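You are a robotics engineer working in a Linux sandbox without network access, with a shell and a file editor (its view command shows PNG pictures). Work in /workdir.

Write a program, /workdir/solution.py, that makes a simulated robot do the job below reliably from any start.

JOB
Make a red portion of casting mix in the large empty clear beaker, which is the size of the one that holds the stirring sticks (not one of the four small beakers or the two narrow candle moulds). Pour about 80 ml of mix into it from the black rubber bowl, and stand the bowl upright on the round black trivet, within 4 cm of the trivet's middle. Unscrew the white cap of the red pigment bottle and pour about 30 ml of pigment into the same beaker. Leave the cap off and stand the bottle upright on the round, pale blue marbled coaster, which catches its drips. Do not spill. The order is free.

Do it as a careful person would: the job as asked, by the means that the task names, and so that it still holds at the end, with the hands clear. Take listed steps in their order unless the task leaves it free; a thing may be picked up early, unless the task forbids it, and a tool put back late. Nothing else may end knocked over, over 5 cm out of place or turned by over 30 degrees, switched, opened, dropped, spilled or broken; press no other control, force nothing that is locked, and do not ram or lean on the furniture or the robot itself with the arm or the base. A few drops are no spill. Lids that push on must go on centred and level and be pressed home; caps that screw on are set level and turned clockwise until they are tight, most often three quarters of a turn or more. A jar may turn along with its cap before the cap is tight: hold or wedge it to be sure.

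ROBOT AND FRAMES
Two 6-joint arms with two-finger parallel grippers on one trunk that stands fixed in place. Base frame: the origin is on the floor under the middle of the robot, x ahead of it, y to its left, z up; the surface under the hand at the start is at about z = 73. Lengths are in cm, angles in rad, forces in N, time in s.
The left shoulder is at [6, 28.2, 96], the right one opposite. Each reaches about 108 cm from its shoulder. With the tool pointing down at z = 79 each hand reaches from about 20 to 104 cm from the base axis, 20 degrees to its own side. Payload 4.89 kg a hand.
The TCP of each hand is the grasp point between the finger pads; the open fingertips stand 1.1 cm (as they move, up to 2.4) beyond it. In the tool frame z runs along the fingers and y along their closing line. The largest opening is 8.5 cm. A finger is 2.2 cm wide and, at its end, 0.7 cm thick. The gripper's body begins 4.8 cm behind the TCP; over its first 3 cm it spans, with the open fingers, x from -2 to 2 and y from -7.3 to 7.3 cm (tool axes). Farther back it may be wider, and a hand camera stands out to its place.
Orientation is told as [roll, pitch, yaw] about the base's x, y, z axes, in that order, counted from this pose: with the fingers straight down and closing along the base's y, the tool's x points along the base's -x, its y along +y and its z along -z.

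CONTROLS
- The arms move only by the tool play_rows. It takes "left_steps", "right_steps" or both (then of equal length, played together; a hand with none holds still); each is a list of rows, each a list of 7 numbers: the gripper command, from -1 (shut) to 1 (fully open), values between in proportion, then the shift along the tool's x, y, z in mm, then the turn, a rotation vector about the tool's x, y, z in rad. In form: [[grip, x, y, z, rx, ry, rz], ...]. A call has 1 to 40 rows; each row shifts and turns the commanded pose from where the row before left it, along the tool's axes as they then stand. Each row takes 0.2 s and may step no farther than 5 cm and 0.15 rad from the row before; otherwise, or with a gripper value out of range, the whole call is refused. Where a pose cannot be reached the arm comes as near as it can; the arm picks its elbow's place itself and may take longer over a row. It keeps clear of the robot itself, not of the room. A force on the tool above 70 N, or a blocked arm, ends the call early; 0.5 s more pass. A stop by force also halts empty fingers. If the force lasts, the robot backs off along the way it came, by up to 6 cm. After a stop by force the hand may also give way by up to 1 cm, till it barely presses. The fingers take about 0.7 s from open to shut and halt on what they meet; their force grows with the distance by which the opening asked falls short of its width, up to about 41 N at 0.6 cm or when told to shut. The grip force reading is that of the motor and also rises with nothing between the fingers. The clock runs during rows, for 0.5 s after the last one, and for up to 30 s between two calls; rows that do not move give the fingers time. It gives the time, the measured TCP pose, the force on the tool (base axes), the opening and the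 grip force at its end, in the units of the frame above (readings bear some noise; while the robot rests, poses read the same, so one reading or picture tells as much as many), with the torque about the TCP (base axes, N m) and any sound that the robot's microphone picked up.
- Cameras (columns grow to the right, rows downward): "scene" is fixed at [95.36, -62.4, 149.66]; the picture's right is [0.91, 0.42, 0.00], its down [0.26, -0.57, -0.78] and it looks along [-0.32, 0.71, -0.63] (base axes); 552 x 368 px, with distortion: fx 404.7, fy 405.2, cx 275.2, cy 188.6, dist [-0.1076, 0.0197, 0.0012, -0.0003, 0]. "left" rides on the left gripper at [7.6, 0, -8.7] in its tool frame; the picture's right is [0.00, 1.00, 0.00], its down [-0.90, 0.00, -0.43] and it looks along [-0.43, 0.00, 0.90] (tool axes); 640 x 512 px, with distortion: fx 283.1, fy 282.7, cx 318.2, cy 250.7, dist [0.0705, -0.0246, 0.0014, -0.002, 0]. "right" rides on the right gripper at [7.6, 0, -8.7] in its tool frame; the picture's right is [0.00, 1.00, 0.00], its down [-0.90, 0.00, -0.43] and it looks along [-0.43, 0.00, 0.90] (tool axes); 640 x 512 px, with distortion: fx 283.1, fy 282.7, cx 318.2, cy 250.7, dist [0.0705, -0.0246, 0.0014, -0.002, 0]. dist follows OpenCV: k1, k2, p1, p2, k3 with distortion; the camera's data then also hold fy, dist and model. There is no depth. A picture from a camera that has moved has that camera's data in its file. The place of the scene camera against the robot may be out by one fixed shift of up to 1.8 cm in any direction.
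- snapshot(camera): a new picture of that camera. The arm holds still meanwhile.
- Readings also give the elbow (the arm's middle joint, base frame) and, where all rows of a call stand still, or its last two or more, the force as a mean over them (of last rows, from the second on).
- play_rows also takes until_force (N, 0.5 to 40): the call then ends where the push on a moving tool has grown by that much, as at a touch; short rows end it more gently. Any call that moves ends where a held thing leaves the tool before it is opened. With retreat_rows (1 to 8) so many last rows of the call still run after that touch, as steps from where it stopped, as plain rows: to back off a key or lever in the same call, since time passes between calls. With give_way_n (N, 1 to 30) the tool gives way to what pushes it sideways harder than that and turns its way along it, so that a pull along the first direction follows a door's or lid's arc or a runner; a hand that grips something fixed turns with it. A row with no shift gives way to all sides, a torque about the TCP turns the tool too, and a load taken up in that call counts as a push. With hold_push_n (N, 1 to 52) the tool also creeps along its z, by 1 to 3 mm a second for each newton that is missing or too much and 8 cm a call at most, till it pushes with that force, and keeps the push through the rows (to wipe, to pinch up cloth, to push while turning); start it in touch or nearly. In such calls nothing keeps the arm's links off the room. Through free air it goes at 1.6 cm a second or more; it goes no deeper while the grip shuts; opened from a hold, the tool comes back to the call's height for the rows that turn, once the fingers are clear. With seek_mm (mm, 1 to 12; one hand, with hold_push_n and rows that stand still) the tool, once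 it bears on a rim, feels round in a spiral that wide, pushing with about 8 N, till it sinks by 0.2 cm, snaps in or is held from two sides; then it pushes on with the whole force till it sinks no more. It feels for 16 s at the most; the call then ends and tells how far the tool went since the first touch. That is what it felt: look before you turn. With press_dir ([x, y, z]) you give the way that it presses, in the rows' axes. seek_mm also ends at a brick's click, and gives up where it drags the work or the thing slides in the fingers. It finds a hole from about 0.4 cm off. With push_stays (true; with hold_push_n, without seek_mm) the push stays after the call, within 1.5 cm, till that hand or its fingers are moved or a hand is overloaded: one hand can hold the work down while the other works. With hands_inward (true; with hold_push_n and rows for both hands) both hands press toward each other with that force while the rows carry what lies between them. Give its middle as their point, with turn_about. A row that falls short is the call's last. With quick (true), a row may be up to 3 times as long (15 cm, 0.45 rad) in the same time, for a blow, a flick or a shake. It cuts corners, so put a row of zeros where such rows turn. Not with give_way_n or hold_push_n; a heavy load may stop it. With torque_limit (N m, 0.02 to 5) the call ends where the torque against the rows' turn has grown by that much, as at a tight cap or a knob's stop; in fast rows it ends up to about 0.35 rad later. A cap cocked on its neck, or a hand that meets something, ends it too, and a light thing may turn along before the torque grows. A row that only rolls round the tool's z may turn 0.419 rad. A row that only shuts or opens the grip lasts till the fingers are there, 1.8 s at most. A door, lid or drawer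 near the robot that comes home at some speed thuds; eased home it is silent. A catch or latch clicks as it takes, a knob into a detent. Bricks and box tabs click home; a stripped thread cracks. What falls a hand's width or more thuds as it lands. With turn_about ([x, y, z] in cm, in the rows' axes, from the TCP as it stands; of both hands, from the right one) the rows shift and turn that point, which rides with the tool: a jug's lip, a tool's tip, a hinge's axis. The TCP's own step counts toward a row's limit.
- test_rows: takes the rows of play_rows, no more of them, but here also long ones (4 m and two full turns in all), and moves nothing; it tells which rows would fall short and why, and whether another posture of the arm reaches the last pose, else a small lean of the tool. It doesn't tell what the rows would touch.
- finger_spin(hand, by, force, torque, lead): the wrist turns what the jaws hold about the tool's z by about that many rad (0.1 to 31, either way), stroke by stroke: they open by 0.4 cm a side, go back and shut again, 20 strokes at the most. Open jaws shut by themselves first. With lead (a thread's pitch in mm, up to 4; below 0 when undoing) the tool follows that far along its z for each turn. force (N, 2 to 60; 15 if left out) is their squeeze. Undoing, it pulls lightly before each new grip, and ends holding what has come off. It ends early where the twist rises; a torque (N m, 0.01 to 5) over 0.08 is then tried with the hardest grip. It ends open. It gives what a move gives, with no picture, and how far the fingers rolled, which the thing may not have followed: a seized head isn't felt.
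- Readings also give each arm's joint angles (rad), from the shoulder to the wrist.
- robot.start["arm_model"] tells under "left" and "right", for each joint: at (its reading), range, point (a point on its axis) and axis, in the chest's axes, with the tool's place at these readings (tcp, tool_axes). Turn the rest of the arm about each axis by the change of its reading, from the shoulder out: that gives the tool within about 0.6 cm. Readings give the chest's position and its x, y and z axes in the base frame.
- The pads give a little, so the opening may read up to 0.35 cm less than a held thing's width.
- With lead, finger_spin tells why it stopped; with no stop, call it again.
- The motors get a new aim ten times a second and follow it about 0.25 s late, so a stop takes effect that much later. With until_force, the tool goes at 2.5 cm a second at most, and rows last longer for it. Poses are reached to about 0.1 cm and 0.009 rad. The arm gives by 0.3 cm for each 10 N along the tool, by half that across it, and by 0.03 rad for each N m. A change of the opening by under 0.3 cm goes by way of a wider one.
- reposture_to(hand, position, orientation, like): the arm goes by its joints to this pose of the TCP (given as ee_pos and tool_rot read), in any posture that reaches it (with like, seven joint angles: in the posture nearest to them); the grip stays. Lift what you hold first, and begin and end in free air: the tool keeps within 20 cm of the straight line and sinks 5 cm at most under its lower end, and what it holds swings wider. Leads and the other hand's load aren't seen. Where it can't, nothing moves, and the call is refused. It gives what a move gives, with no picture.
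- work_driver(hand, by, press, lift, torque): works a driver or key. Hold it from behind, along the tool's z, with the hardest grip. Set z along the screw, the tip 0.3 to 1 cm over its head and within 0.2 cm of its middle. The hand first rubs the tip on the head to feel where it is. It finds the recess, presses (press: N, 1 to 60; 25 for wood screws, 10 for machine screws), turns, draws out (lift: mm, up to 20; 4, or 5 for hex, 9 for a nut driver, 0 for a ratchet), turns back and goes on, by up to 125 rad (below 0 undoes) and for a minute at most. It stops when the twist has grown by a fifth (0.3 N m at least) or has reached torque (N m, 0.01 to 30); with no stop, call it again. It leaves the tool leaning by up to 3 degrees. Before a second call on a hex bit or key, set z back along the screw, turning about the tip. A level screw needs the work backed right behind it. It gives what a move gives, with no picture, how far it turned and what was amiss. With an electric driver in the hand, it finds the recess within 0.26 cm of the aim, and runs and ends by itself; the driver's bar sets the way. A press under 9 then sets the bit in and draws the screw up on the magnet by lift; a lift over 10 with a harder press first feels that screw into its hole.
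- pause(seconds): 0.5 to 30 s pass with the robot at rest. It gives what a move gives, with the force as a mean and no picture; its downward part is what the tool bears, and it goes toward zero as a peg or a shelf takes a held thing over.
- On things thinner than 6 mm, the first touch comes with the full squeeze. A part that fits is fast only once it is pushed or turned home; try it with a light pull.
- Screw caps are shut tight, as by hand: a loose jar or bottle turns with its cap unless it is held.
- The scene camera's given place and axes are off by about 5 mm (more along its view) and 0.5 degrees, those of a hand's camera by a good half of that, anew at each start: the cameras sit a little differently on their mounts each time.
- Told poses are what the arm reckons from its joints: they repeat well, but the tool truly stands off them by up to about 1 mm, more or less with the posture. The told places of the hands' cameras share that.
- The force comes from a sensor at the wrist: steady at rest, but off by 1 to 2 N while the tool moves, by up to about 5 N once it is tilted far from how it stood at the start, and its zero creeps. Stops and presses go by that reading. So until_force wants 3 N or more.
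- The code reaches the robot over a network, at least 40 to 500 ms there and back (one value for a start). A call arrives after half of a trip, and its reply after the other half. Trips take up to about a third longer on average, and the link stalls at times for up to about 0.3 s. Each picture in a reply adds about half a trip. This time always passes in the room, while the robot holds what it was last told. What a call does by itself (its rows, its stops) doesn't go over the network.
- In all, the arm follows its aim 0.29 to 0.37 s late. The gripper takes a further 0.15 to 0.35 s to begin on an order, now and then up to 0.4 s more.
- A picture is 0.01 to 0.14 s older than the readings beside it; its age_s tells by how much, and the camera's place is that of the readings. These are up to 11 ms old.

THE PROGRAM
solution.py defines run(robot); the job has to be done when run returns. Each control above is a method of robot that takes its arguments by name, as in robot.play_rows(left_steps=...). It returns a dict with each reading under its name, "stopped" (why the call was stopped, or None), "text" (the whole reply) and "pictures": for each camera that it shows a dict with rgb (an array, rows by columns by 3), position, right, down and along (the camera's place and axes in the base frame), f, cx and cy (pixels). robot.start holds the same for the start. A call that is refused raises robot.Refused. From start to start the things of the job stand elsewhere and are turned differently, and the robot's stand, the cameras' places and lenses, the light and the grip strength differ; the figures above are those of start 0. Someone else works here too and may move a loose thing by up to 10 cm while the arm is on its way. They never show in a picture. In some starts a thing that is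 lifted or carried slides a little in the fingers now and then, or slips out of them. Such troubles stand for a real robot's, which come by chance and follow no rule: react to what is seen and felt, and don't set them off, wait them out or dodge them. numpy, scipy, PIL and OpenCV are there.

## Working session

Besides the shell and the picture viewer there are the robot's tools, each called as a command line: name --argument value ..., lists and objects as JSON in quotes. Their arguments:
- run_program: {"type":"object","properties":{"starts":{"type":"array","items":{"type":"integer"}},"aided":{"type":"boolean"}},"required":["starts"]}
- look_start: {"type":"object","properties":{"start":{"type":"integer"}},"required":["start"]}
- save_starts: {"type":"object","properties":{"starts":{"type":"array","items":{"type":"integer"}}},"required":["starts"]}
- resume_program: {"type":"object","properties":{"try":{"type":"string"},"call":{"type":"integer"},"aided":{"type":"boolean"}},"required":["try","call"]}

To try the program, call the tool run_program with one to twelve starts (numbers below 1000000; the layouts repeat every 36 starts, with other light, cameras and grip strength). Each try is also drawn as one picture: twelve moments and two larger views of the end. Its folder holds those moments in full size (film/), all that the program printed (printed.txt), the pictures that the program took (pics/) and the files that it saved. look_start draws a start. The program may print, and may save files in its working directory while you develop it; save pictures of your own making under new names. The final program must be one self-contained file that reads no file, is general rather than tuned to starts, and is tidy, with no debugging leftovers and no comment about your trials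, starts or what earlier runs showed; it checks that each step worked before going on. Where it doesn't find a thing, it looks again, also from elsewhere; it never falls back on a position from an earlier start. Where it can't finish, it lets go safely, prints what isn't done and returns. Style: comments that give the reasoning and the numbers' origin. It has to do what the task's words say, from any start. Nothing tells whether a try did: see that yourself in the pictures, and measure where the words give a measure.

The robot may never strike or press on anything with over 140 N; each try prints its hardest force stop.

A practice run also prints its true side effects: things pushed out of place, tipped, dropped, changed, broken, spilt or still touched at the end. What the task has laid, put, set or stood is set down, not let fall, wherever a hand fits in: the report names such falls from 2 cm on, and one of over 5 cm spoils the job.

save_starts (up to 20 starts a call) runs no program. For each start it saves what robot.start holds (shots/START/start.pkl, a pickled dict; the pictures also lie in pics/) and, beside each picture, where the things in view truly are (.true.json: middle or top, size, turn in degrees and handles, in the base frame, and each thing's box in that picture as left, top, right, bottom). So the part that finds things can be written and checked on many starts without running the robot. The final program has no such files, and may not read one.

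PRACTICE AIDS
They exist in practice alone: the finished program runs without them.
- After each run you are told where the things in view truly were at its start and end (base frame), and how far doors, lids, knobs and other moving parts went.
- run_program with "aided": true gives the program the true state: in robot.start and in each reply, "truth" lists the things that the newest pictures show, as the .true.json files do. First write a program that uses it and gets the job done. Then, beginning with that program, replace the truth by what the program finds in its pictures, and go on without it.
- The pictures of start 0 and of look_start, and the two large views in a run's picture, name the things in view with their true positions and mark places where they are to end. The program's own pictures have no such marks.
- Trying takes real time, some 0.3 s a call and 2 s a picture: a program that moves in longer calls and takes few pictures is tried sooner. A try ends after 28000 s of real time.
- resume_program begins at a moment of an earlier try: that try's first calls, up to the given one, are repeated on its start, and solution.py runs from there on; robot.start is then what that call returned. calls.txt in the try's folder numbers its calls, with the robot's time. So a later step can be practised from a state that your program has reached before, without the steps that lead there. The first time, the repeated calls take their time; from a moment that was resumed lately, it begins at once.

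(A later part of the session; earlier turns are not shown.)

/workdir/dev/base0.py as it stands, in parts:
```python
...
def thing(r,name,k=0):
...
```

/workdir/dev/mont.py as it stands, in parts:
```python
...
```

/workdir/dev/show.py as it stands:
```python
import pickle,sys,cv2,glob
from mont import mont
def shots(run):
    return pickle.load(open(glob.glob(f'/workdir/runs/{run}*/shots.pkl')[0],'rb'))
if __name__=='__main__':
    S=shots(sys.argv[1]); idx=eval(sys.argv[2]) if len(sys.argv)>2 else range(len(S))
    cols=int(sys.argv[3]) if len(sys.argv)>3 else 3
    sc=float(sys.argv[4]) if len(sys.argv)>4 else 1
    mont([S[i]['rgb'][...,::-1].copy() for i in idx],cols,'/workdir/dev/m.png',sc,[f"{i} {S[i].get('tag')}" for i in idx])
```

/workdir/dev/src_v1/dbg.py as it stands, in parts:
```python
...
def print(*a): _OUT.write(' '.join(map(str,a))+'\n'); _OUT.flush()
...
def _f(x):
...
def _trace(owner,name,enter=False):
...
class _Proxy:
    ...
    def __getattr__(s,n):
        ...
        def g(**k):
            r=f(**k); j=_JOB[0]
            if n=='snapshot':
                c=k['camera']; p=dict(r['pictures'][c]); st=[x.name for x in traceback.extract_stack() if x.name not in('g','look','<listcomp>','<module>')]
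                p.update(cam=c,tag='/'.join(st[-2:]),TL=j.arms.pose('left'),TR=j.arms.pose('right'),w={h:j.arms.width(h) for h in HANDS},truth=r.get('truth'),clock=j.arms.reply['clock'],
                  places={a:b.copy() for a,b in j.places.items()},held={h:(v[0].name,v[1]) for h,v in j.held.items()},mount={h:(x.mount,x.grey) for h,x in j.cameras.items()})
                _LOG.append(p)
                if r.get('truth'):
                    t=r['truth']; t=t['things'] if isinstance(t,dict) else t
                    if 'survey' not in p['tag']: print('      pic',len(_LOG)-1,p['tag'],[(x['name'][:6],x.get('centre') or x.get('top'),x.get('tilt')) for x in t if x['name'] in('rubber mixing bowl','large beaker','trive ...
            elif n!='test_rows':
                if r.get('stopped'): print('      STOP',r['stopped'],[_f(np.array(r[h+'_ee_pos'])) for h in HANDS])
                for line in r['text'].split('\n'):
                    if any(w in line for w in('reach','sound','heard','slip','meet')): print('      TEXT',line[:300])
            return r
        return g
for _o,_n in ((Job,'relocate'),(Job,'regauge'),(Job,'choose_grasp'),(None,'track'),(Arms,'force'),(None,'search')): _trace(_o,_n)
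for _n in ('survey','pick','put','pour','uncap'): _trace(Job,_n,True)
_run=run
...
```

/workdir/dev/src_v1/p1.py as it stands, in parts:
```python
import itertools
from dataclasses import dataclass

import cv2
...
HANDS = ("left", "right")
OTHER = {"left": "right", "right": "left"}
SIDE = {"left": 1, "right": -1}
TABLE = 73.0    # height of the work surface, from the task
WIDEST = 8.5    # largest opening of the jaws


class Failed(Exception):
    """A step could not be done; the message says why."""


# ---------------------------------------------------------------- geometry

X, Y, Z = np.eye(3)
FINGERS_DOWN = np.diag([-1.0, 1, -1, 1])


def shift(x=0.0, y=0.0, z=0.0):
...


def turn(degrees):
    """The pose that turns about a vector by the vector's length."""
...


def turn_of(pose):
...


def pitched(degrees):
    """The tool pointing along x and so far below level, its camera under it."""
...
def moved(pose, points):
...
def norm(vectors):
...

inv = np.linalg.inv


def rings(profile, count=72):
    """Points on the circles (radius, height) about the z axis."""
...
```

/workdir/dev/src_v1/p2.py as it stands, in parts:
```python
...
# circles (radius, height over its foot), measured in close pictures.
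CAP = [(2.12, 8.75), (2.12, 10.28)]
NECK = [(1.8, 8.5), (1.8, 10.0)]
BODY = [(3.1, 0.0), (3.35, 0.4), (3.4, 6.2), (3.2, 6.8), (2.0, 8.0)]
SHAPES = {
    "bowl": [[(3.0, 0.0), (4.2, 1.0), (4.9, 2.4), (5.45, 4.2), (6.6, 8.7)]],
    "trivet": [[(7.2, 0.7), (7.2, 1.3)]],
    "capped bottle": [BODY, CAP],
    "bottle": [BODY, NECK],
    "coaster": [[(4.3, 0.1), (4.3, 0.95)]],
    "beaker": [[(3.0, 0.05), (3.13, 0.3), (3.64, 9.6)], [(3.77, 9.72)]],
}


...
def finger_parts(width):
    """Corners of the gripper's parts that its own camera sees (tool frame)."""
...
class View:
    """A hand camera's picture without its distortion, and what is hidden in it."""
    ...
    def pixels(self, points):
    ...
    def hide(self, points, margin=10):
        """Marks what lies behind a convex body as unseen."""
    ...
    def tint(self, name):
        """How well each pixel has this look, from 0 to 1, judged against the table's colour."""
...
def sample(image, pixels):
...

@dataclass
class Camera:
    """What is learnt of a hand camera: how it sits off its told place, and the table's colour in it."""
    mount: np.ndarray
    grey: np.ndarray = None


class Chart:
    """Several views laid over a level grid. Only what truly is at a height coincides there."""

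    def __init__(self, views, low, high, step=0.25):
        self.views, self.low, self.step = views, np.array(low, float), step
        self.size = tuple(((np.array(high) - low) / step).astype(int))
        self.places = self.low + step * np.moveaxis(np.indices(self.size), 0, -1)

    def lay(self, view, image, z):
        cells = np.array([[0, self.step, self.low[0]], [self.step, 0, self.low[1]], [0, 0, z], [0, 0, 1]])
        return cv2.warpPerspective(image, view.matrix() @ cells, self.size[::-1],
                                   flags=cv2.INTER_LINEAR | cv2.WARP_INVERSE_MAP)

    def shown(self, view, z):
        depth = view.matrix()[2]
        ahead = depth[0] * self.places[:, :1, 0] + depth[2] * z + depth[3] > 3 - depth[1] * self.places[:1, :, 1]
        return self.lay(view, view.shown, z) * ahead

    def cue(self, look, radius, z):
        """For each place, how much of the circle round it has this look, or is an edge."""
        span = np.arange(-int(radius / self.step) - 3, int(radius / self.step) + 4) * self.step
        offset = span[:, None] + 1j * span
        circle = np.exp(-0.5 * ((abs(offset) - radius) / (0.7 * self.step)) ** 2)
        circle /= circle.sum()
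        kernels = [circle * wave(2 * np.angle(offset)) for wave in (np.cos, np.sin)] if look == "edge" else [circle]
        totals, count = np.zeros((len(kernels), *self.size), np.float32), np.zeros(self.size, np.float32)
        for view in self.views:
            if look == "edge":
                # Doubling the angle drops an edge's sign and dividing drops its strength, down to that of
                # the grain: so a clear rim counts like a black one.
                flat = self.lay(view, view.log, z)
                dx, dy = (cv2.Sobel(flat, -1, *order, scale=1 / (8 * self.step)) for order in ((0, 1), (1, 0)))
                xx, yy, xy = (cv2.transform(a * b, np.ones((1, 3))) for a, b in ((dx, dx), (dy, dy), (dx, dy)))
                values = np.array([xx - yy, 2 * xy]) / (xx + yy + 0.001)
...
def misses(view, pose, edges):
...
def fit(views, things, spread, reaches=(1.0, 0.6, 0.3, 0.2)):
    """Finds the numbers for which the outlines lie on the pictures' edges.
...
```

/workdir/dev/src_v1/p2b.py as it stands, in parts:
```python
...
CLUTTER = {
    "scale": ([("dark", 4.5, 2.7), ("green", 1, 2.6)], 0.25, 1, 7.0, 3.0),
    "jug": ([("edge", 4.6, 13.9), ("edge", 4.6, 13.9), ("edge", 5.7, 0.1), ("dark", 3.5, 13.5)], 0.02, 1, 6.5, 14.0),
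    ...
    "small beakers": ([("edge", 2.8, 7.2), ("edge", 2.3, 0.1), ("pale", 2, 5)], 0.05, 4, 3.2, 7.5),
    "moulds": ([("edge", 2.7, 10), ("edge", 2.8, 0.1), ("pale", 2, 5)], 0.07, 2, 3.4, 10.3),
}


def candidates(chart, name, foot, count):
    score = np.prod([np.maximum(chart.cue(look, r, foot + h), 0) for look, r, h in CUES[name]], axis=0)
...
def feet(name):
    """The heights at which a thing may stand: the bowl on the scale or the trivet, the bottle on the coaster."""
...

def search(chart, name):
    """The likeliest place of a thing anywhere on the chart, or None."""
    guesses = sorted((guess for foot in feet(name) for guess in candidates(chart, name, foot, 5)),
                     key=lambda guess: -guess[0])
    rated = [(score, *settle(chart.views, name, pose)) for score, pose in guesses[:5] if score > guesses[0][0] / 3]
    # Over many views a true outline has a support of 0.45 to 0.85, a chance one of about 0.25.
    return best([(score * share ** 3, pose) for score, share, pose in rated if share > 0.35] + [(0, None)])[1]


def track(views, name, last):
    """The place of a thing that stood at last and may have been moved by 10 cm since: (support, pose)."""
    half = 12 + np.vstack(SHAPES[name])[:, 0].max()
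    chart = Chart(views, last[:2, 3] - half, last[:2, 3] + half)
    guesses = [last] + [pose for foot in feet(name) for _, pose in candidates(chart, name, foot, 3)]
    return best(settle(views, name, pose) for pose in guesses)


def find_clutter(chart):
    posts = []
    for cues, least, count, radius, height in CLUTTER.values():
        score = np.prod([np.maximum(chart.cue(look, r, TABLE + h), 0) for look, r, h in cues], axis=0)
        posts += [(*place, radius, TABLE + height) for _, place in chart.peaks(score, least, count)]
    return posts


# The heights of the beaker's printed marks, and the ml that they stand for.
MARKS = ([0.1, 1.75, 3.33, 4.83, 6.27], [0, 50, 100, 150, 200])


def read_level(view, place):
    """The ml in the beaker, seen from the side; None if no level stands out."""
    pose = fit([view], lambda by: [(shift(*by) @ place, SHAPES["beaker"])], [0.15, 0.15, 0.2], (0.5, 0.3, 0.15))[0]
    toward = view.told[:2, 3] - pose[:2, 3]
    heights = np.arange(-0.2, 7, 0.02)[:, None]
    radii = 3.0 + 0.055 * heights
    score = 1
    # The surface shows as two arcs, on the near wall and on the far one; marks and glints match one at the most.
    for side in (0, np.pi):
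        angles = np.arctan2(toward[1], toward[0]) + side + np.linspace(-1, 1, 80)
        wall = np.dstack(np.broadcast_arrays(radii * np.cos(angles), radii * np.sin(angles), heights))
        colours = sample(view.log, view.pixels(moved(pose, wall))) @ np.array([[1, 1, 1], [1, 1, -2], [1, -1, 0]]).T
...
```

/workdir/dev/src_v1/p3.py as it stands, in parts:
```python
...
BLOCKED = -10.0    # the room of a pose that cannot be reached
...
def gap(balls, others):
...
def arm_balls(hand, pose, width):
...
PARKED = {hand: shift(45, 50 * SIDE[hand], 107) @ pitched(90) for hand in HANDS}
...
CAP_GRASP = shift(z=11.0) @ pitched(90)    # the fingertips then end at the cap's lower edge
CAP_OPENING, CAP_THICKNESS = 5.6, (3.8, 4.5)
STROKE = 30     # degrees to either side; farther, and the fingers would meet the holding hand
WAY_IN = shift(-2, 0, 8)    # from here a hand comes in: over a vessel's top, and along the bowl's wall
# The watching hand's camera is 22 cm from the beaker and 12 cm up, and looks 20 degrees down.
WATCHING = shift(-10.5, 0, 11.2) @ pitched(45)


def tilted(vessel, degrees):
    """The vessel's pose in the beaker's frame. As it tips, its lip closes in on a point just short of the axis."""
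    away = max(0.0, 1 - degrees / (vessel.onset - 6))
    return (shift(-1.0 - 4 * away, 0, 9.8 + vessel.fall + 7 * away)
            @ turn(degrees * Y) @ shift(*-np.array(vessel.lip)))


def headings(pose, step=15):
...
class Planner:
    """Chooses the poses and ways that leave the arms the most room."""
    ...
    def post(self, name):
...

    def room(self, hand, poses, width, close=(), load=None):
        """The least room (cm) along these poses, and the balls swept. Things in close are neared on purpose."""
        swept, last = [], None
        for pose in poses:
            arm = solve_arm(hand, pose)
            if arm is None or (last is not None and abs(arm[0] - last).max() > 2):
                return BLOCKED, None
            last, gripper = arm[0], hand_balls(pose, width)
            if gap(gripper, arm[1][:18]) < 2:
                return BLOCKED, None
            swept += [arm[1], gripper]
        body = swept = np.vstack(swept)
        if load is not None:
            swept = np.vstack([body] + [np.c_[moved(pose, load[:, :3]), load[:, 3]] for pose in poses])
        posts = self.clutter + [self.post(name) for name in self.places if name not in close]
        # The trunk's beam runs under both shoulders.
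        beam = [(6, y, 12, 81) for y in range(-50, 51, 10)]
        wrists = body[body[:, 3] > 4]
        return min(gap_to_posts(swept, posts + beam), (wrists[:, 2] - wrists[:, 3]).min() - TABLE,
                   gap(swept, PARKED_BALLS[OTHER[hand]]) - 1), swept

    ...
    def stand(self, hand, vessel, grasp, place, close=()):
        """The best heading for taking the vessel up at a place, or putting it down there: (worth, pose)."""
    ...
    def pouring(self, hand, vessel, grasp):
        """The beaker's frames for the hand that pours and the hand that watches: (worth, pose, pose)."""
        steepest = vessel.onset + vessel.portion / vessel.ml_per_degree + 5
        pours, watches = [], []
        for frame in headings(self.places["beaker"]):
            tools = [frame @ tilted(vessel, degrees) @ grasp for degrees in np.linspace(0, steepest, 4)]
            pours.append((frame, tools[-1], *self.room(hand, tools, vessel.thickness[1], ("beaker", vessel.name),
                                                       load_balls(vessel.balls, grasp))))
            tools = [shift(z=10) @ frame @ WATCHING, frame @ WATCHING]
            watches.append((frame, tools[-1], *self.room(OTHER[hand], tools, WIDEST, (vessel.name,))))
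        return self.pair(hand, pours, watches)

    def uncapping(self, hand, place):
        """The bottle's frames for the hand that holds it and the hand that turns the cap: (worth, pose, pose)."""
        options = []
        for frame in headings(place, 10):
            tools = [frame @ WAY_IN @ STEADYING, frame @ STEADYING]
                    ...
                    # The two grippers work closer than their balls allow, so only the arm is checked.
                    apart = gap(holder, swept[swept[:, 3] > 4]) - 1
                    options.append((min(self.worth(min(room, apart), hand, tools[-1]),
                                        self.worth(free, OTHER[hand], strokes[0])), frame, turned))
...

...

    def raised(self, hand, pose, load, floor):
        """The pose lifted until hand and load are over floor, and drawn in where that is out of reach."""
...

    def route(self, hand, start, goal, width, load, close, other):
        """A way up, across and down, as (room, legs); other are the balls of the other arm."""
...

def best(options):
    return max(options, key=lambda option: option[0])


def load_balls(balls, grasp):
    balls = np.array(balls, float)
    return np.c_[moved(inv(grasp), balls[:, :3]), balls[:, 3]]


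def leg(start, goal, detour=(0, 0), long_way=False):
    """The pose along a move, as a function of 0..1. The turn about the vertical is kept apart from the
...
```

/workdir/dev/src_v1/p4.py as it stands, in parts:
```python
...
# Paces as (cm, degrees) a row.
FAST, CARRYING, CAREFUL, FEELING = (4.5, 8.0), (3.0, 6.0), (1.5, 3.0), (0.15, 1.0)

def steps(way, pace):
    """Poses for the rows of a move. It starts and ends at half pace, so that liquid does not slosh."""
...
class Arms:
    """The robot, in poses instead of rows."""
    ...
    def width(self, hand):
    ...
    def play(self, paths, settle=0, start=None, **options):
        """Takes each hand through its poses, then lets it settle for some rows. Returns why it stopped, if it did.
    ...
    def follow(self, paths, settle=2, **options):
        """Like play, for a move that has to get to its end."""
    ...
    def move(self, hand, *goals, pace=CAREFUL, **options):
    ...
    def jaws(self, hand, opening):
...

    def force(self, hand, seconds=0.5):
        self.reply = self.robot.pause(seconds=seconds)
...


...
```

View /workdir/dev/m.png

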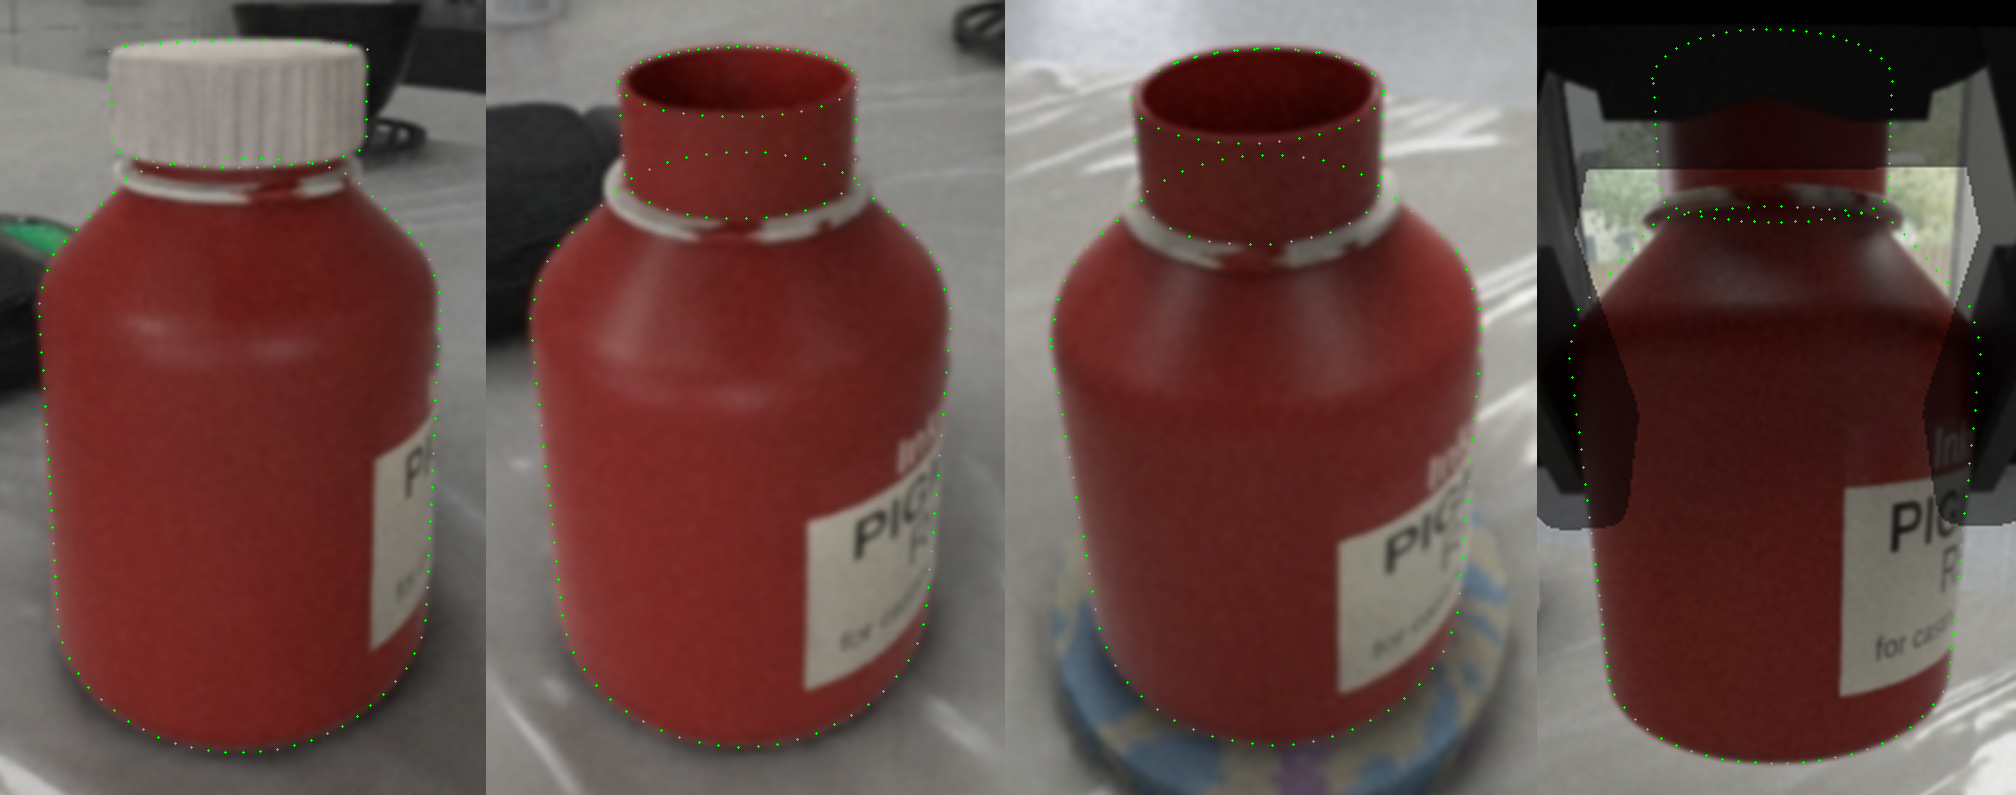

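```bash
cd /workdir/dev/src; python3 - <<'E'
import re
def sub(f,a,b):
    s=open(f).read(); assert s.count(a)==1,(f,a,s.count(a)); open(f,'w').write(s.replace(a,b))
sub('p1.py','import itertools\nfrom dataclasses import dataclass\n','import contextlib\nimport itertools\nfrom dataclasses import dataclass, replace\n')
sub('p1.py','''the message says why."""
''','''the message says why."""


class Moved(Failed):
    """A thing has been found somewhere else than the step was planned for."""
''')
sub('p2.py','''CAP = [(2.12, 8.75), (2.12, 10.28)]
NECK = [(1.8, 8.5), (1.8, 10.0)]
BODY = [(3.1, 0.0), (3.35, 0.4), (3.4, 6.2), (3.2, 6.8), (2.0, 8.0)]
''','''BODY = [(3.05, 0.0), (3.35, 0.4), (3.38, 6.25), (3.15, 6.8), (1.95, 7.95)]
''')
sub('p2.py','''[BODY, CAP],
    "bottle": [BODY, NECK],
''','''[BODY, [(2.12, 8.75), (2.12, 10.28)]],
    "bottle": [BODY, [(1.76, 8.5), (1.76, 10.0)]],
    "cap": [[(2.12, 0.0), (2.12, 1.53)]],
''')
sub('p2.py','''[(3.77, 9.72)]],
''','''[(3.77, 9.72)]],
    "scale": [[(8.5, 0.0), (8.5, 2.9)]],    # the circle round its square pan
''')
s=open('p2b.py').read()
a=s.index('def search('); b=s.index('def find_clutter')
s=s[:a]+'''def search(chart, name):
    """The likeliest place of a thing on the chart, or None."""
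    guesses = sorted((guess for foot in feet(name) for guess in candidates(chart, name, foot, 5)),
                     key=lambda guess: -guess[0])
    rated = [(score, *settle(chart.views, name, pose)) for score, pose in guesses[:5] if score > guesses[0][0] / 3]
    return best([(score * share ** 3, pose) for score, share, pose in rated if share > SEEN] + [(0, None)])[1]


def confirm(views, name, last):
    """The exact place of a thing if it still stands at last, else None."""
    share, pose = settle(views, name, last)
    return pose if share > SEEN and apart(pose, last) < STILL else None


def track(views, name, last):
    """The place of a thing that may have been moved by 10 cm since it stood at last, or None."""
    half = 12 + np.vstack(SHAPES[name])[:, 0].max()
    found = search(Chart(views, last[:2, 3] - half, last[:2, 3] + half), name)
    share, pose = best(settle(views, name, pose) for pose in (last, found) if pose is not None)
    return pose if share > SEEN else None


def is_open(views, place):
    """Whether the bottle's mouth looks red from above, not white."""
    mouth = moved(place, rings([(0.8, 10.1)]))
    seen = [[sample(image, view.pixels(mouth)) for image in (view.tint("red"), view.shown)] for view in views]
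    return sum(((red - 0.4) * shown).sum() for red, shown in seen) > 0


def calibrate(chart, cameras):
    """Learns the table's colour in each camera, and the mounts with which all views agree on the plainest things."""
    for camera in cameras:
        seen = np.vstack([view.rgb[view.shown > 0][::16] for view in chart.views if view.camera is camera])
        camera.grey, camera.mount = np.percentile(seen, 60, axis=0).astype(np.float32), np.eye(4)
    marks = {name: pose for name in ("trivet", "bowl", "capped bottle", "coaster")
             for _, pose in candidates(chart, name, feet(name)[0], 1)}

    def things(numbers):
        for camera, six in zip(cameras, numbers[:12].reshape(2, 6)):
            camera.mount = shift(*six[:3]) @ turn(six[3:])
        return [(shift(*by) @ marks[name], SHAPES[name]) for name, by in zip(marks, numbers[12:].reshape(-1, 2))]
    if marks:
        # The task gives the mounts' errors as about 0.3 cm and 0.3 degrees.
        fit(chart.views, things, [0.3] * 12 + [1] * 2 * len(marks), (1.5, 1.0, 0.6, 0.3, 0.2))


'''+s[b:]
s=s.replace('''    "moulds": ([("edge", 2.7, 10), ("edge", 2.8, 0.1), ("pale", 2, 5)], 0.07, 2, 3.4, 10.3),
}
''','''    "moulds": ([("edge", 2.7, 10), ("edge", 2.8, 0.1), ("pale", 2, 5)], 0.07, 2, 3.4, 10.3),
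}
SEEN = 0.33    # a true outline has a support of 0.4 to 0.85, a chance one of about 0.2
STILL = 1.2    # cm; a shift this small needs no new plan
''').replace('"scale": ([("dark"','"display": ([("dark"')
open('p2b.py','w').write(s)
sub('p1.py','''inv = np.linalg.inv
''','''def apart(pose, other):
    """The distance between two places, seen from above."""
    return norm((pose - other)[:2, 3])


def best(options):
    return max(options, key=lambda option: option[0])
''')
sub('p1.py','''FINGERS_DOWN = np.diag([-1.0, 1, -1, 1])
''','''FINGERS_DOWN = np.diag([-1.0, 1, -1, 1])
inv = np.linalg.inv
''')
sub('p3.py','''def best(options):
    return max(options, key=lambda option: option[0])


''','')
s=open('p3.py').read()
a=s.index('@dataclass\nclass Vessel'); b=s.index('STROKE = 30')
s=s[:a]+'''@dataclass
class Load:
    """How a thing is held. Its frame has z up its axis from the foot."""
    name: str
    grasps: list        # tool poses in its frame, the best liked first
    opening: float      # of the jaws on the way in
    thickness: tuple    # the range of the opening's reading when it is held
    balls: list         # (x, y, z, radius) that wrap it


@dataclass
class Vessel(Load):
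    """A load that is poured from, toward its x."""
    rest: str           # what it is stood on in the end
    leeway: float       # how far from that thing's middle
    portion: float      # ml to pour
    lip: tuple
    fall: float         # the lip's height over the beaker's rim that leaves its wall 1 cm clear of the rim
    onset: float        # the tilt in degrees at which it begins to run
    ml_per_degree: float


# The bowl is wider than the jaws, so its rim is pinched, the fingers along its wall, which leans out by
# 14.5 degrees. Leaning the hand along the rim lets it reach a far beaker.
BOWL = Vessel(
    name="bowl", opening=3.5, thickness=(0.2, 1.3),
    grasps=[shift(-6.25, 0, 7.75 + abs(lean) / 100) @ turn(-14.5 * Y) @ turn(side * Z) @ pitched(90 - lean)
            for lean in (0, 20, -20, 35, -35) for side in (90, -90)],
    balls=[(0, 0, 4.5, 5.3)] + [(*point, 2.4) for point in rings([(4.6, 7.4)], 10)],
    rest="trivet", leeway=3.0, portion=80, lip=(6.45, 0, 8.75), fall=3.2, onset=44.0, ml_per_degree=10.0)
# The bottle is gripped round its body, from above at a slant. The fingers stop short of its axis, since they
# come forward as they shut. Gripping it askew to the pour lets it reach a far beaker.
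BOTTLE = Vessel(
    name="bottle", opening=WIDEST, thickness=(6.2, 7.2),
    grasps=[turn(skew * Z) @ shift(-0.4, 0, height) @ pitched(pitch)
            for skew in (0, 30, -30, 50, -50) for pitch, height in ((55, 6.2), (45, 5.6), (35, 5.0))],
    balls=[(0, 0, 2.4, 3.9), (0, 0, 5, 3.7), (0, 0, 8.6, 2.4)],
    rest="coaster", leeway=1.2, portion=30, lip=(1.7, 0, 10.0), fall=4.0, onset=76.5, ml_per_degree=4.3)
CAPPED = replace(BOTTLE, name="capped bottle", grasps=BOTTLE.grasps[:3])
# The fingertips end at the cap's lower edge.
CAP = Load(name="cap", opening=5.6, thickness=(3.8, 4.5), grasps=[shift(z=2.25) @ pitched(90)],
           balls=[(0, 0, 0.8, 2.3)])
CAP_GRASP = shift(z=8.75) @ CAP.grasps[0]    # in the bottle's frame
# While the cap is turned the holding hand lies flat enough to leave the other hand room over it.
STEADYING = shift(-0.5, 0, 4.8) @ pitched(35)
'''+s[b:]
s=s.replace('CAP_OPENING','CAP.opening').replace('''apart = gap(holder''','''between = gap(holder''').replace('min(room, apart)','min(room, between)')
open('p3.py','w').write(s)
s=open('p4.py').read()
s=s[:s.index('    def force(self, hand')]+'''    def grips(self, hand, load):
        return load.thickness[0] < self.width(hand) < load.thickness[1]

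    def feel(self, hand, rise):
        """Creeps up or down by so many cm. Returns whether something held the hand back."""
        pose = self.pose(hand)
        # The force reads up to 2 N off while the tool moves.
        return bool(self.play({hand: steps(leg(pose, shift(z=rise) @ pose), FEELING)}, until_force=4))

    def wait(self, seconds):
        self.reply = self.robot.pause(seconds=seconds)


# ----------------------------------------------------------------- the job

# Stops (x, y, heading) of the left hand for looking the bench over; the right hand mirrors them. Together
# they show every place within reach in two pictures or more. The second round is for what the first misses.
SURVEYS = [[(36, 20, -25), (48, 36, 40), (64, 14, 0), (84, 16, 25), (82, 32, -70)],
           [(42, 16, 10), (58, 30, 15), (74, 15, -20), (80, 24, 50), (68, 38, -45)]]
BUMP = 12    # N; a hand that meets more than this on its way in has hit something


def again_if_moved(step):
    def persistent(*arguments):
        for _ in range(3):
            with contextlib.suppress(Moved):
                return step(*arguments)
        return step(*arguments)
    return persistent


class Job:
    def __init__(self, robot):
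        self.arms, self.planner = Arms(robot), Planner()
        self.places = self.planner.places
        self.cameras = {hand: Camera(np.eye(4)) for hand in HANDS}
        self.held = {}                                             # hand -> (load, the tool's pose in its frame)
        self.poured = {BOWL.name: 0.0, BOTTLE.name: 0.0}           # ml in the beaker

    # -- looking

    def look(self, hand):
        view = View(self.arms.robot.snapshot(camera=hand)["pictures"][hand], self.cameras[hand])
        for part in finger_parts(self.arms.width(hand)):
            view.hide(moved(self.arms.pose(hand), part))
        return view

    def look_past_load(self, hand):
        view = self.look(hand)
        if hand in self.held:
            load, grasp = self.held[hand]
            view.hide(moved(self.arms.pose(hand) @ inv(grasp), rings(np.vstack(SHAPES[load.name]))), 4)
        return view

    def survey(self):
        """Looks the whole bench over with both hands, and notes where everything stands."""
        views = []
        for stops in SURVEYS:
            self.arms.opening = dict.fromkeys(HANDS, WIDEST)
            for x, y, heading in stops:
                self.both({hand: shift(x, y * side, 105) @ turn(heading * side * Z) @ pitched(90)
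                           for hand, side in SIDE.items()})
                views += [self.look(hand) for hand in HANDS]
            self.both(PARKED)
            missing = self.take_stock(Chart(views, (12, -75), (122, 75), 0.3))
            if not missing:
                return
        raise Failed(f"the {missing[0]} is nowhere to be seen standing")

    def take_stock(self, chart):
        """Finds the job's things and the clutter on the chart. Returns the names of those not found."""
        if not self.places:
            calibrate(chart, self.cameras.values())
        bottle = BOTTLE.name if BOTTLE.name in self.places else CAPPED.name
        found = {}
        for name in ("bowl", bottle, "beaker", "trivet", "coaster"):
            last = self.places.get(name)
            on_top = found.get({"trivet": "bowl", "coaster": bottle}.get(name))
            if last is not None and on_top is not None and apart(on_top, last) < 4:
                found[name] = last    # mostly hidden, and it was looked at just before it was covered
            elif last is not None:
                found[name] = track(chart.views, name, last)
            if found.get(name) is None:
                found[name] = search(chart, name)
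        missing = [name for name, place in found.items() if place is None]
        if not missing:
            self.places.update(found)
            self.places[BOTTLE.name if is_open(chart.views, found[bottle]) else CAPPED.name] = self.places.pop(bottle)
            # The scale's pan is hidden under the bowl at first.
            self.places.setdefault("scale", shift(*found["bowl"][:2, 3], TABLE))
            known = np.array([self.planner.post(name) for name in self.places if name != "scale"])
            self.planner.clutter = [post for post in find_clutter(chart)
                                    if (norm(known[:, :2] - post[:2]) > known[:, 2]).all()]
        return missing

    def in_place(self, name, view):
        """Whether a thing stands where it was last seen; if so, its place is refined."""
        place = confirm([view], name, self.places[name])
        if place is not None:
            self.places[name] = place
        return place is not None

    def approach(self, hand, name, frame, tool):
        """Takes the hand to a pose in a thing's frame, and returns that frame as it is seen from there.

        The thing may have been moved meanwhile, so the hand looks from higher up before it comes down."""
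        goal, close = frame @ tool, (name,) if name != "beaker" else ()
        back = (moved(goal, CAMERA) - frame[:3, 3]) * [1, 1, 0]

        def look_from(distance, degrees, height):
            offset = moved(turn(degrees * Z), distance * back / norm(back))
            self.travel(hand, self.planner.raised(hand, shift(*offset) @ goal, self.load(hand), TABLE + height), close)
            return self.look_past_load(hand)

        if self.in_place(name, look_from(7, 0, 17)):
            self.travel(hand, goal, close)
            if self.in_place(name, self.look_past_load(hand)):
                return shift(*(self.places[name] - frame)[:2, 3]) @ frame
        views = []
        for degrees in (-50, 50, 0):
            with contextlib.suppress(Blocked):
                views.append(look_from(14, degrees, 24))
        place = track(views, name, self.places[name]) if views else None
        if place is None:
            raise Failed(f"the {name} is not where it stood")
        self.places[name] = place
        if apart(place, frame) > STILL:
            raise Moved(f"the {name} keeps being moved")
        self.travel(hand, goal, close)
        return shift(*(place - frame)[:2, 3]) @ frame

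    def regauge(self, hand, *others):
        """Looks how the load lies in the fingers: it settles as they shut, and it may slide."""
        load, grasp = self.held[hand]
        if not self.arms.grips(hand, load):
            raise Failed(f"the {load.name} has slipped")
        tool, shape, views = self.arms.pose(hand), SHAPES[load.name], [self.look(hand), *others]
        pose = fit(views, lambda by: [(tool @ shift(*by[:3]) @ turn(by[3:]) @ inv(grasp), shape)],
                   [0.5, 0.15, 0.5, 3, 5, 3], (1.5, 1.0, 0.6, 0.3, 0.15))[0]
        if support(views, pose, shape) > SEEN:
            self.held[hand] = load, inv(pose) @ tool
        return self.held[hand][1]

    # -- getting about

    def both(self, goals):
        self.arms.follow({hand: steps(leg(self.arms.pose(hand), goals[hand]), FAST) for hand in HANDS}, settle=1)

    def load(self, hand):
        return load_balls(*self.held[hand]) if hand in self.held else None

    def travel(self, hand, goal, close=()):
        pace = FAST
        if hand in self.held:
            pace, close = CARRYING, (*close, self.held[hand][0].name)
        room, legs = self.planner.route(hand, self.arms.pose(hand), goal, self.arms.width(hand), self.load(hand),
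                                        close, self.arms.balls(OTHER[hand]))
        if room < -0.5:
            raise Blocked(f"the {hand} hand has no free way")
        self.arms.follow({hand: [pose for way in legs for pose in steps(way, pace)]})

    def park(self, hand):
        if norm((self.arms.pose(hand) - PARKED[hand])[:3, 3]) > 2:
            self.travel(hand, PARKED[hand])

    # -- taking and putting

    def choose_grasp(self, load, place, pour=False):
        """The way to take a load, pour from it and put it down at the place: (worth, hand, grasp)."""
        options = []
        for rank, grasp in enumerate(load.grasps):
            for hand in HANDS:
                worths = [self.planner.stand(hand, load, grasp, at)[0] for at in (self.places[load.name], place)]
                if pour and min(worths) > 0:
                    worths.append(self.planner.pouring(hand, load, grasp)[0])
                options.append((min(worths) + 0.05 * np.mean(worths) - 0.05 * rank, hand, grasp))
            if best(options)[0] > 2.5:
                break
        return best(options)

    def seize(self, hand, load, frame, grasp):
        """Shuts the jaws on a standing thing. Returns its frame as it was seen."""
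        self.park(OTHER[hand])
        self.arms.opening[hand] = load.opening
        frame = self.approach(hand, load.name, frame, WAY_IN @ grasp)
        self.arms.move(hand, frame @ WAY_IN @ grasp, frame @ grasp, until_force=BUMP)
        self.arms.jaws(hand, 0)
        if not self.arms.grips(hand, load):
            self.release(hand, load, frame)
            raise Failed(f"the jaws missed the {load.name}")
        return frame

    def release(self, hand, load, frame):
        self.arms.jaws(hand, load.opening)
        self.arms.move(hand, frame @ WAY_IN @ inv(frame) @ self.arms.pose(hand))

    @again_if_moved
    def pick(self, hand, load, grasp):
        frame, = feasible(self.planner.stand(hand, load, grasp, self.places[load.name]), f"take the {load.name}")
        frame = self.seize(hand, load, frame, grasp)
        self.held[hand], self.places[load.name] = (load, grasp), frame
        self.arms.move(hand, shift(z=3) @ frame @ grasp, pace=LIFTING)
        self.regauge(hand)

    def set_down(self, hand, frame):
        """Lowers the load until what is under it bears it, and lets go."""
        load, grasp = self.held[hand]
        self.arms.move(hand, shift(z=2) @ frame @ grasp, until_force=BUMP)
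        if not self.arms.feel(hand, -4):
            raise Failed(f"nothing was felt under the {load.name}")
        del self.held[hand]
        self.places[load.name] = frame
        self.release(hand, load, frame)

    def put_at(self, hand, place):
        load, grasp = self.held[hand]
        frame, = feasible(self.planner.stand(hand, load, grasp, place), f"put the {load.name} down")
        self.travel(hand, frame @ WAY_IN @ grasp)
        self.regauge(hand)
        self.set_down(hand, frame)

    @again_if_moved
    def put_on_rest(self, hand):
        vessel, grasp = self.held[hand]
        frame, = feasible(self.planner.stand(hand, vessel, grasp, self.planner.top(vessel.rest)),
                          f"reach the {vessel.rest}")
        frame = self.approach(hand, vessel.rest, frame, shift(z=1) @ WAY_IN @ grasp)
        self.regauge(hand)
        self.set_down(hand, frame)

    # -- pouring

    def owed(self, vessel):
        """The ml that are still to be poured; less than a tenth of the portion is not worth another tip."""
        owed = vessel.portion - self.poured[vessel.name]
        return owed if owed > 0.1 * vessel.portion else 0

    def tip(self, hand, frame, degrees, per_row):
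        vessel, grasp = self.held[hand]
        now = self.arms.pose(hand)
        axis = (inv(frame) @ now @ inv(grasp))[:3, 2]
        first = np.degrees(np.arctan2(axis[0], axis[2]))
        poses = [frame @ tilted(vessel, angle) @ grasp
                 for angle in np.linspace(first, degrees, int(abs(degrees - first) / per_row) + 2)]
        self.arms.follow({hand: steps(leg(now, poses[0]), CAREFUL) + poses[1:]})

    @again_if_moved
    def pour(self, hand):
        """Tips the vessel a few times, less far than is likely needed, while the other hand reads the level."""
        (vessel, grasp), watcher = self.held[hand], OTHER[hand]
        frame, seat = feasible(self.planner.pouring(hand, vessel, grasp), "pour")
        self.park(watcher)
        self.travel(hand, frame @ tilted(vessel, 0) @ grasp, ("beaker",))
        frame[:3, 3] = self.approach(watcher, "beaker", seat, WATCHING)[:3, 3]
        self.regauge(hand)
        ready, degrees = vessel.onset - BRINK, vessel.onset + self.poured[vessel.name] / vessel.ml_per_degree
        try:
            self.tip(hand, frame, ready, 3.0)
            for dip in range(8):
                self.arms.wait(1.5)
                view = self.look(watcher)
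                if not self.in_place("beaker", view):
                    raise Moved("the beaker keeps being moved")
                level = read_level(view, self.places["beaker"])[0]
                if dip == 0:
                    before = level * (sum(self.poured.values()) > 0) - self.poured[vessel.name]
                self.poured[vessel.name] = level - before
                if not self.owed(vessel):
                    break
                self.regauge(hand, view)
                degrees += (0.9 if dip else 0.6) * self.owed(vessel) / vessel.ml_per_degree
                self.tip(hand, frame, degrees, 0.7)
                self.arms.wait(2.5)
                self.tip(hand, frame, ready, 2.0)
        finally:
            self.tip(hand, frame, 0, 3.0)
        self.park(watcher)

    def serve(self, vessel):
        hand, grasp = feasible(self.choose_grasp(vessel, self.planner.top(vessel.rest), self.owed(vessel)),
                               f"handle the {vessel.name}")
        self.pick(hand, vessel, grasp)
        if self.owed(vessel):
            self.pour(hand)
        self.put_on_rest(hand)

    # -- the cap

    def make_room(self):
        """Stands the bottle on a barer spot if two hands have too little room where it is."""
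        here = self.planner.uncapping(self.places[CAPPED.name])[0]
        if here > 1.5:
            return
        options = [(here + 0.5, None, None, None)]
        for spot in self.planner.free_spots(CAPPED.name)[:8]:
            worth, hand, grasp = self.choose_grasp(CAPPED, spot)
            options.append((min(worth + 1, self.planner.uncapping(spot)[0]), hand, grasp, spot))
            if options[-1][0] > 2.5:
                break
        _, hand, grasp, spot = best(options)
        if hand:
            self.pick(hand, CAPPED, grasp)
            self.put_at(hand, spot)

    def unscrew(self, hand, frame):
        """Turns the cap stroke by stroke, until it follows a light pull."""
        self.arms.opening[hand] = CAP.opening
        self.travel(hand, shift(z=12) @ frame @ turn(-STROKE * Z) @ CAP_GRASP)
        # The holding fingers may have shifted the bottle, and a hand off the axis binds the thread.
        if not self.in_place(CAPPED.name, self.look(hand)):
            raise Failed("the cap is not to be seen")
        frame[:3, 3] = self.places[CAPPED.name][:3, 3]
        back, forth = (frame @ turn(degrees * Z) @ CAP_GRASP for degrees in (-STROKE, STROKE))
        self.arms.move(hand, shift(z=3) @ back)
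        self.arms.move(hand, back, until_force=BUMP)
        for _ in range(18):    # three full turns
            self.arms.jaws(hand, 0)
            if not self.arms.grips(hand, CAP):
                raise Failed("the jaws missed the cap")
            self.arms.follow({hand: steps(leg(back, forth), FAST)}, start=back, settle=0)
            if not self.arms.feel(hand, 2.5) and self.arms.grips(hand, CAP):
                self.held[hand] = CAP, CAP.grasps[0]
                self.places[BOTTLE.name] = self.places.pop(CAPPED.name)
                return
            self.arms.jaws(hand, CAP.opening)
            self.arms.move(hand, back, pace=FAST, settle=0)
        raise Failed("the cap does not come off")

    def lay_cap(self, hand):
        frame, = feasible(self.planner.cap_spot(hand, self.arms.pose(hand), self.arms.balls(OTHER[hand])),
                          "lay the cap down")
        self.travel(hand, shift(z=3) @ frame @ CAP.grasps[0])
        self.set_down(hand, frame)
        self.park(hand)

    @again_if_moved
    def uncap(self):
        self.make_room()
        holder, frame, turned = feasible(self.planner.uncapping(self.places[CAPPED.name]), "unscrew the cap")
        hand = OTHER[holder]
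        frame = self.seize(holder, CAPPED, frame, STEADYING)
        try:
            self.unscrew(hand, turned)
        finally:
            if hand not in self.held:
                self.arms.jaws(hand, CAP.opening)
            self.rise(hand)
            self.park(hand)
            self.release(holder, CAPPED, frame)
        self.park(holder)
        self.lay_cap(hand)

    # -- the whole

    def rise(self, hand):
        self.arms.move(hand, self.planner.raised(hand, self.arms.pose(hand), self.load(hand), TABLE + 20))

    def let_go(self):
        """After a setback: puts back what is still held, and takes the hands out of the way."""
        for hand in HANDS:
            if hand in self.held and self.arms.width(hand) < 0.2:
                del self.held[hand]
        for hand in sorted(HANDS, key=lambda hand: hand in self.held):
            self.rise(hand)
            if hand in self.held and self.held[hand][0] is CAP:
                self.lay_cap(hand)
            elif hand in self.held:
                self.put_at(hand, self.places[self.held[hand][0].name])
            self.park(hand)

    def to_do(self):
        """What is left of the job, as (words, step). The bowl goes first: it stands in the way at the bottle."""
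        left = []
        for vessel in (BOWL, BOTTLE):
            if vessel is BOTTLE and vessel.name not in self.places:
                left.append(("unscrew the cap", self.uncap))
            serve = functools.partial(self.serve, vessel)
            if self.owed(vessel):
                left.append((f"pour {self.owed(vessel):.0f} ml from the {vessel.name}", serve))
            if vessel.name not in self.places or apart(self.places[vessel.name], self.places[vessel.rest]) > vessel.leeway:
                left.append((f"stand the {vessel.name} on the {vessel.rest}", serve))
        return left


def run(robot):
    job, setbacks = Job(robot), (Failed, robot.Refused)
    # Each round begins with a fresh look, which is also the check of the round before. Four do if all goes well.
    for _ in range(12):
        try:
            job.let_go()
            job.survey()
            if not job.to_do():
                print("Done.")
                return
            _, step = job.to_do()[0]
            step()
        except setbacks as reason:
            print(f"Setback: {reason}")
    with contextlib.suppress(*setbacks):
        job.let_go()
    for words, _ in job.to_do():
        print(f"Not done: {words}")
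'''
s=s.replace('FAST, CARRYING, CAREFUL, FEELING = (4.5, 8.0), (3.0, 6.0), (1.5, 3.0), (0.15, 1.0)','FAST, CARRYING, CAREFUL, LIFTING, FEELING = (4.5, 8.0), (3.0, 6.0), (1.5, 3.0), (0.5, 3.0), (0.15, 1.0)')
open('p4.py','w').write(s)
sub('p1.py','import contextlib\n','import contextlib\nimport functools\n')
sub('p1.py','''class Moved(Failed):''','''class Blocked(Failed):
    """There is no room for a move, so it was not begun."""


class Moved(Failed):''')
sub('p1.py','WIDEST = 8.5    # largest opening of the jaws\n','WIDEST = 8.5    # largest opening of the jaws\nCAMERA = (7.6, 0, -8.7)    # a hand camera\'s place in the tool frame\n')
s=open('p3.py').read()
a=s.index('    def uncapping('); b=s.index('    def raised(')
s=s[:a]+'''    def uncapping(self, place):
        """The hand that holds the bottle, and the bottle's frames for it and the other: (worth, hand, pose, pose)."""
        options = [(BLOCKED, None, None, None)]
        for hand, frame in itertools.product(HANDS, headings(place, 10)):
            tools = [frame @ WAY_IN @ STEADYING, frame @ STEADYING]
            room, _ = self.room(hand, tools, WIDEST, (CAPPED.name,))
            if room < -1:
                continue
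            holder = arm_balls(hand, tools[-1], WIDEST)
            for turned in (frame @ turn(180 * Z), frame.copy()):
                strokes = [turned @ turn(degrees * Z) @ CAP_GRASP for degrees in (-STROKE, STROKE)]
                free, swept = self.room(OTHER[hand], strokes + [shift(z=12) @ strokes[-1], shift(z=12) @ strokes[0]],
                                        CAP.opening, (CAPPED.name,))
                if free > -1:
                    # The two grippers work closer than their balls allow, so only the arm is checked.
                    between = gap(holder, swept[swept[:, 3] > 4]) - 1
                    options.append((min(self.worth(min(room, between), hand, tools[-1]),
                                        self.worth(free, OTHER[hand], strokes[0])), hand, frame, turned))
        return best(options)

    def free_spots(self, leave_out):
        """Bare places between the job's things, hence surely on the table; the barest first, 6 cm apart."""
        hull = cv2.convexHull(np.array([pose[:2, 3] for pose in self.places.values()], np.float32))
        posts = np.array(self.clutter + [self.post(name) for name in self.places if name != leave_out])
        grid = np.array([spot for spot in itertools.product(range(30, 95, 2), range(-46, 47, 2))
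                         if cv2.pointPolygonTest(hull, spot, True) > -2]).reshape(-1, 2)
        bare, spots = (cdist(grid, posts[:, :2]) - posts[:, 2]).min(1), []
        for k in np.argsort(-bare):
            spot = shift(*grid[k], TABLE)
            if bare[k] > 5 and all(apart(spot, other) >= 6 for other in spots):
                spots.append(spot)
        return spots

    def cap_spot(self, hand):
        """A place for the cap, rather away from the beaker, round which both hands will work: (worth, pose)."""
        options = [self.stand(hand, CAP, CAP.grasps[0], spot) for spot in self.free_spots(CAP.name)[:8]]
        return best([(worth + 0.02 * min(25, apart(pose, self.places["beaker"])), pose) for worth, pose in options]
                    + [(BLOCKED, None)])

'''+s[b:]
s=s.replace('''    def room(self, hand, poses''','''    def top(self, name):
        x, y, _, z = self.post(name)
        return shift(x, y, z)

    def room(self, hand, poses''')
s=s.replace('''def load_balls(balls, grasp):
    balls = np.array(balls, float)
''','''def feasible(plan, purpose):
    """What a plan chose, if it leaves any room. The balls are generous, so a slight overlap is no touch."""
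    if plan[0] < -0.5:
        raise Blocked(f"there is no room to {purpose}")
    return plan[1:]


def load_balls(load, grasp):
    balls = np.array(load.balls, float)
''').replace('load_balls(vessel.balls, grasp)','load_balls(vessel, grasp)').replace('(vessel.onset - 6)','(vessel.onset - BRINK)').replace('''pitched(45)


def tilted''','''pitched(45)
BRINK = 8    # degrees short of the onset at which a vessel waits over the beaker


def tilted''')
open('p3.py','w').write(s)
sub('p4.py','''feasible(self.planner.cap_spot(hand, self.arms.pose(hand), self.arms.balls(OTHER[hand])),
                          "lay the cap down")''','''feasible(self.planner.cap_spot(hand), "lay the cap down")''')
sub('p4.py','''        room, legs = self.planner.route(hand, self.arms.pose(hand), goal, self.arms.width(hand), self.load(hand),
                                        close, self.arms.balls(OTHER[hand]))
        if room < -0.5:
            raise Blocked(f"the {hand} hand has no free way")
''','''        legs, = feasible(self.planner.route(hand, self.arms.pose(hand), goal, self.arms.width(hand), self.load(hand),
                                            close, self.arms.balls(OTHER[hand])), f"move the {hand} arm")
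''')
s=open('dbg.py').read()
a=s.index("                if r.get('truth'):"); b=s.index("            elif n!='test_rows'")
s=s[:a]+s[b:]
s=s.replace("r['stopped'],[_f(np.array(r[h+'_ee_pos'])) for h in HANDS])","r['stopped'][:75],[(_f(np.array(r[h+'_ee_pos'])),_f(np.array(r[h+'_wrist_force'])),r[h+'_grip_width']) for h in HANDS if h+'_steps' in k])")
s=s.replace("for _o,_n in ((Job,'relocate'),(Job,'regauge'),(Job,'choose_grasp'),(None,'track'),(Arms,'force'),(None,'search')): _trace(_o,_n)","""_settle=settle; _SH=[0]
def settle(*a):
    r=_settle(*a); _SH[0]=r[0]; return r
_confirm=confirm
def confirm(v,n,last):
    r=_confirm(v,n,last); print(f"{_JOB[0].arms.reply['clock']:.0f}   confirm pic{len(_LOG)-1} {n} {_SH[0]:.2f}",'NONE' if r is None else (r-last)[:2,3].round(2)); return r
_ts=Job.take_stock
def _t(self,chart):
    r=_ts(self,chart); print('    stock',r,' '.join(f"{n}{_f(p[:3,3])}{settle(chart.views,n,p)[0]:.2f}" for n,p in self.places.items() if n not in('scale','cap')),len(self.planner.clutter)); return r
Job.take_stock=_t
_rg=Job.regauge; _support=support; _SU=[0]
def support(*a):
    _SU[0]=_support(*a); return _SU[0]
def _r(self,hand,*o):
    g=self.held[hand][1]; r=_rg(self,hand,*o); D=inv(g)@r
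    print(f"{self.arms.reply['clock']:.0f}   regauge pic{len(_LOG)-1} {len(o)+1}v {_SU[0]:.2f}",D[:3,3].round(2),turn_of(D).round(1),self.arms.width(hand)); return r
Job.regauge=_r
_tip=Job.tip
def _p(self,hand,frame,deg,per):
    if per<1: print('      dip',round(deg,1),{k:round(v,1) for k,v in self.poured.items()})
    return _tip(self,hand,frame,deg,per)
Job.tip=_p
_feas=feasible
def feasible(plan,purpose):
    if plan[0]<1.5: print('      tight',purpose,round(plan[0],2))
    return _feas(plan,purpose)
_trace(None,'read_level')""").replace("('survey','pick','put','pour','uncap')","('pick','put_at','put_on_rest','pour','uncap','lay_cap')")
open('dbg.py','w').write(s)
E
cd ..; ./build.sh; grep -n "" ../runs/009_start0/calls.txt | sed -n '108,124p' | cut -c1-60 | tr '\n' ';'
```

```text
108:108 216.7 s play_rows;109:109 218.8 s play_rows;110:110 226.3 s play_rows;111:111 226.4 s snapshot;112:112 231.8 s play_rows;113:113 231.9 s snapshot;114:114 234.1 s play_rows;115:115 234.2 s snapshot;116:116 235.6 s play_rows;117:117 242.3 s play_rows;118:118 242.4 s snapshot;119:119 242.5 s snapshot;120:120 246.3 s play_rows;121:121 249.3 s pause;122:122 249.4 s snapshot;123:123 251.6 s play_rows;124:124 254.6 s pause;
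```

```bash
cd /workdir/dev; cat > mkexp.py <<'E'
import sys,numpy as np
from show import shots
run,i,body=sys.argv[1],int(sys.argv[2]),open(sys.argv[3]).read()
p=shots(run)[i]
s=open('sol.py').read()+f'''
def _state(robot):
    job=Job(robot)
    job.places.update({{k:np.array(v) for k,v in {({k:v.tolist() for k,v in p['places'].items()})}.items()}})
    for h,(m,g) in {({h:(m.tolist(),g.tolist()) for h,(m,g) in p['mount'].items()})}.items(): job.cameras[h]=Camera(np.array(m),np.array(g,np.float32))
    for h,(n,g) in {({h:(n,g.tolist()) for h,(n,g) in p['held'].items()})}.items():
        job.held[h]=({{l.name:l for l in (BOWL,BOTTLE,CAPPED,CAP)}}[n],np.array(g)); job.arms.opening[h]=0
    job.poured.update({({k:float(v) for k,v in p.get('poured',{}).items()})}); job.planner.clutter={np.array(p.get('clutter',[])).tolist()}
    return job
'''+body+open('src/dbg.py').read()
open('../solution.py','w').write(s)
E
sed -i "s/places={a:b.copy() for a,b in j.places.items()},/places={a:b.copy() for a,b in j.places.items()},poured=dict(j.poured),clutter=list(j.planner.clutter),/" src/dbg.py
cat > exp/e1.py <<'E'
def run(robot):
    job=_state(robot); job.held['left']=(BOTTLE,BOTTLE.grasps[1])
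    ax=(job.arms.pose('left')@inv(BOTTLE.grasps[1]))[:3,2]
    frame=shift(46.35,10.25,TABLE)@turn(np.degrees(np.arctan2(ax[1],ax[0]))*Z)
    rd=lambda: read_level(job.look('right'),job.places['beaker'])
    job.tip('left',frame,68.5,2); job.arms.wait(1.5); rd()
    for d in (76,78,80,81,82,83,84,85,87):
        job.tip('left',frame,d,0.7); job.look('right'); job.arms.wait(2.5); job.look('right')
        job.tip('left',frame,68.5,2); job.arms.wait(1.5); rd()
    job.tip('left',frame,0,3); rd()
E
python3 mkexp.py 009_start0 33 exp/e1.py
```

```text
(no output)
```

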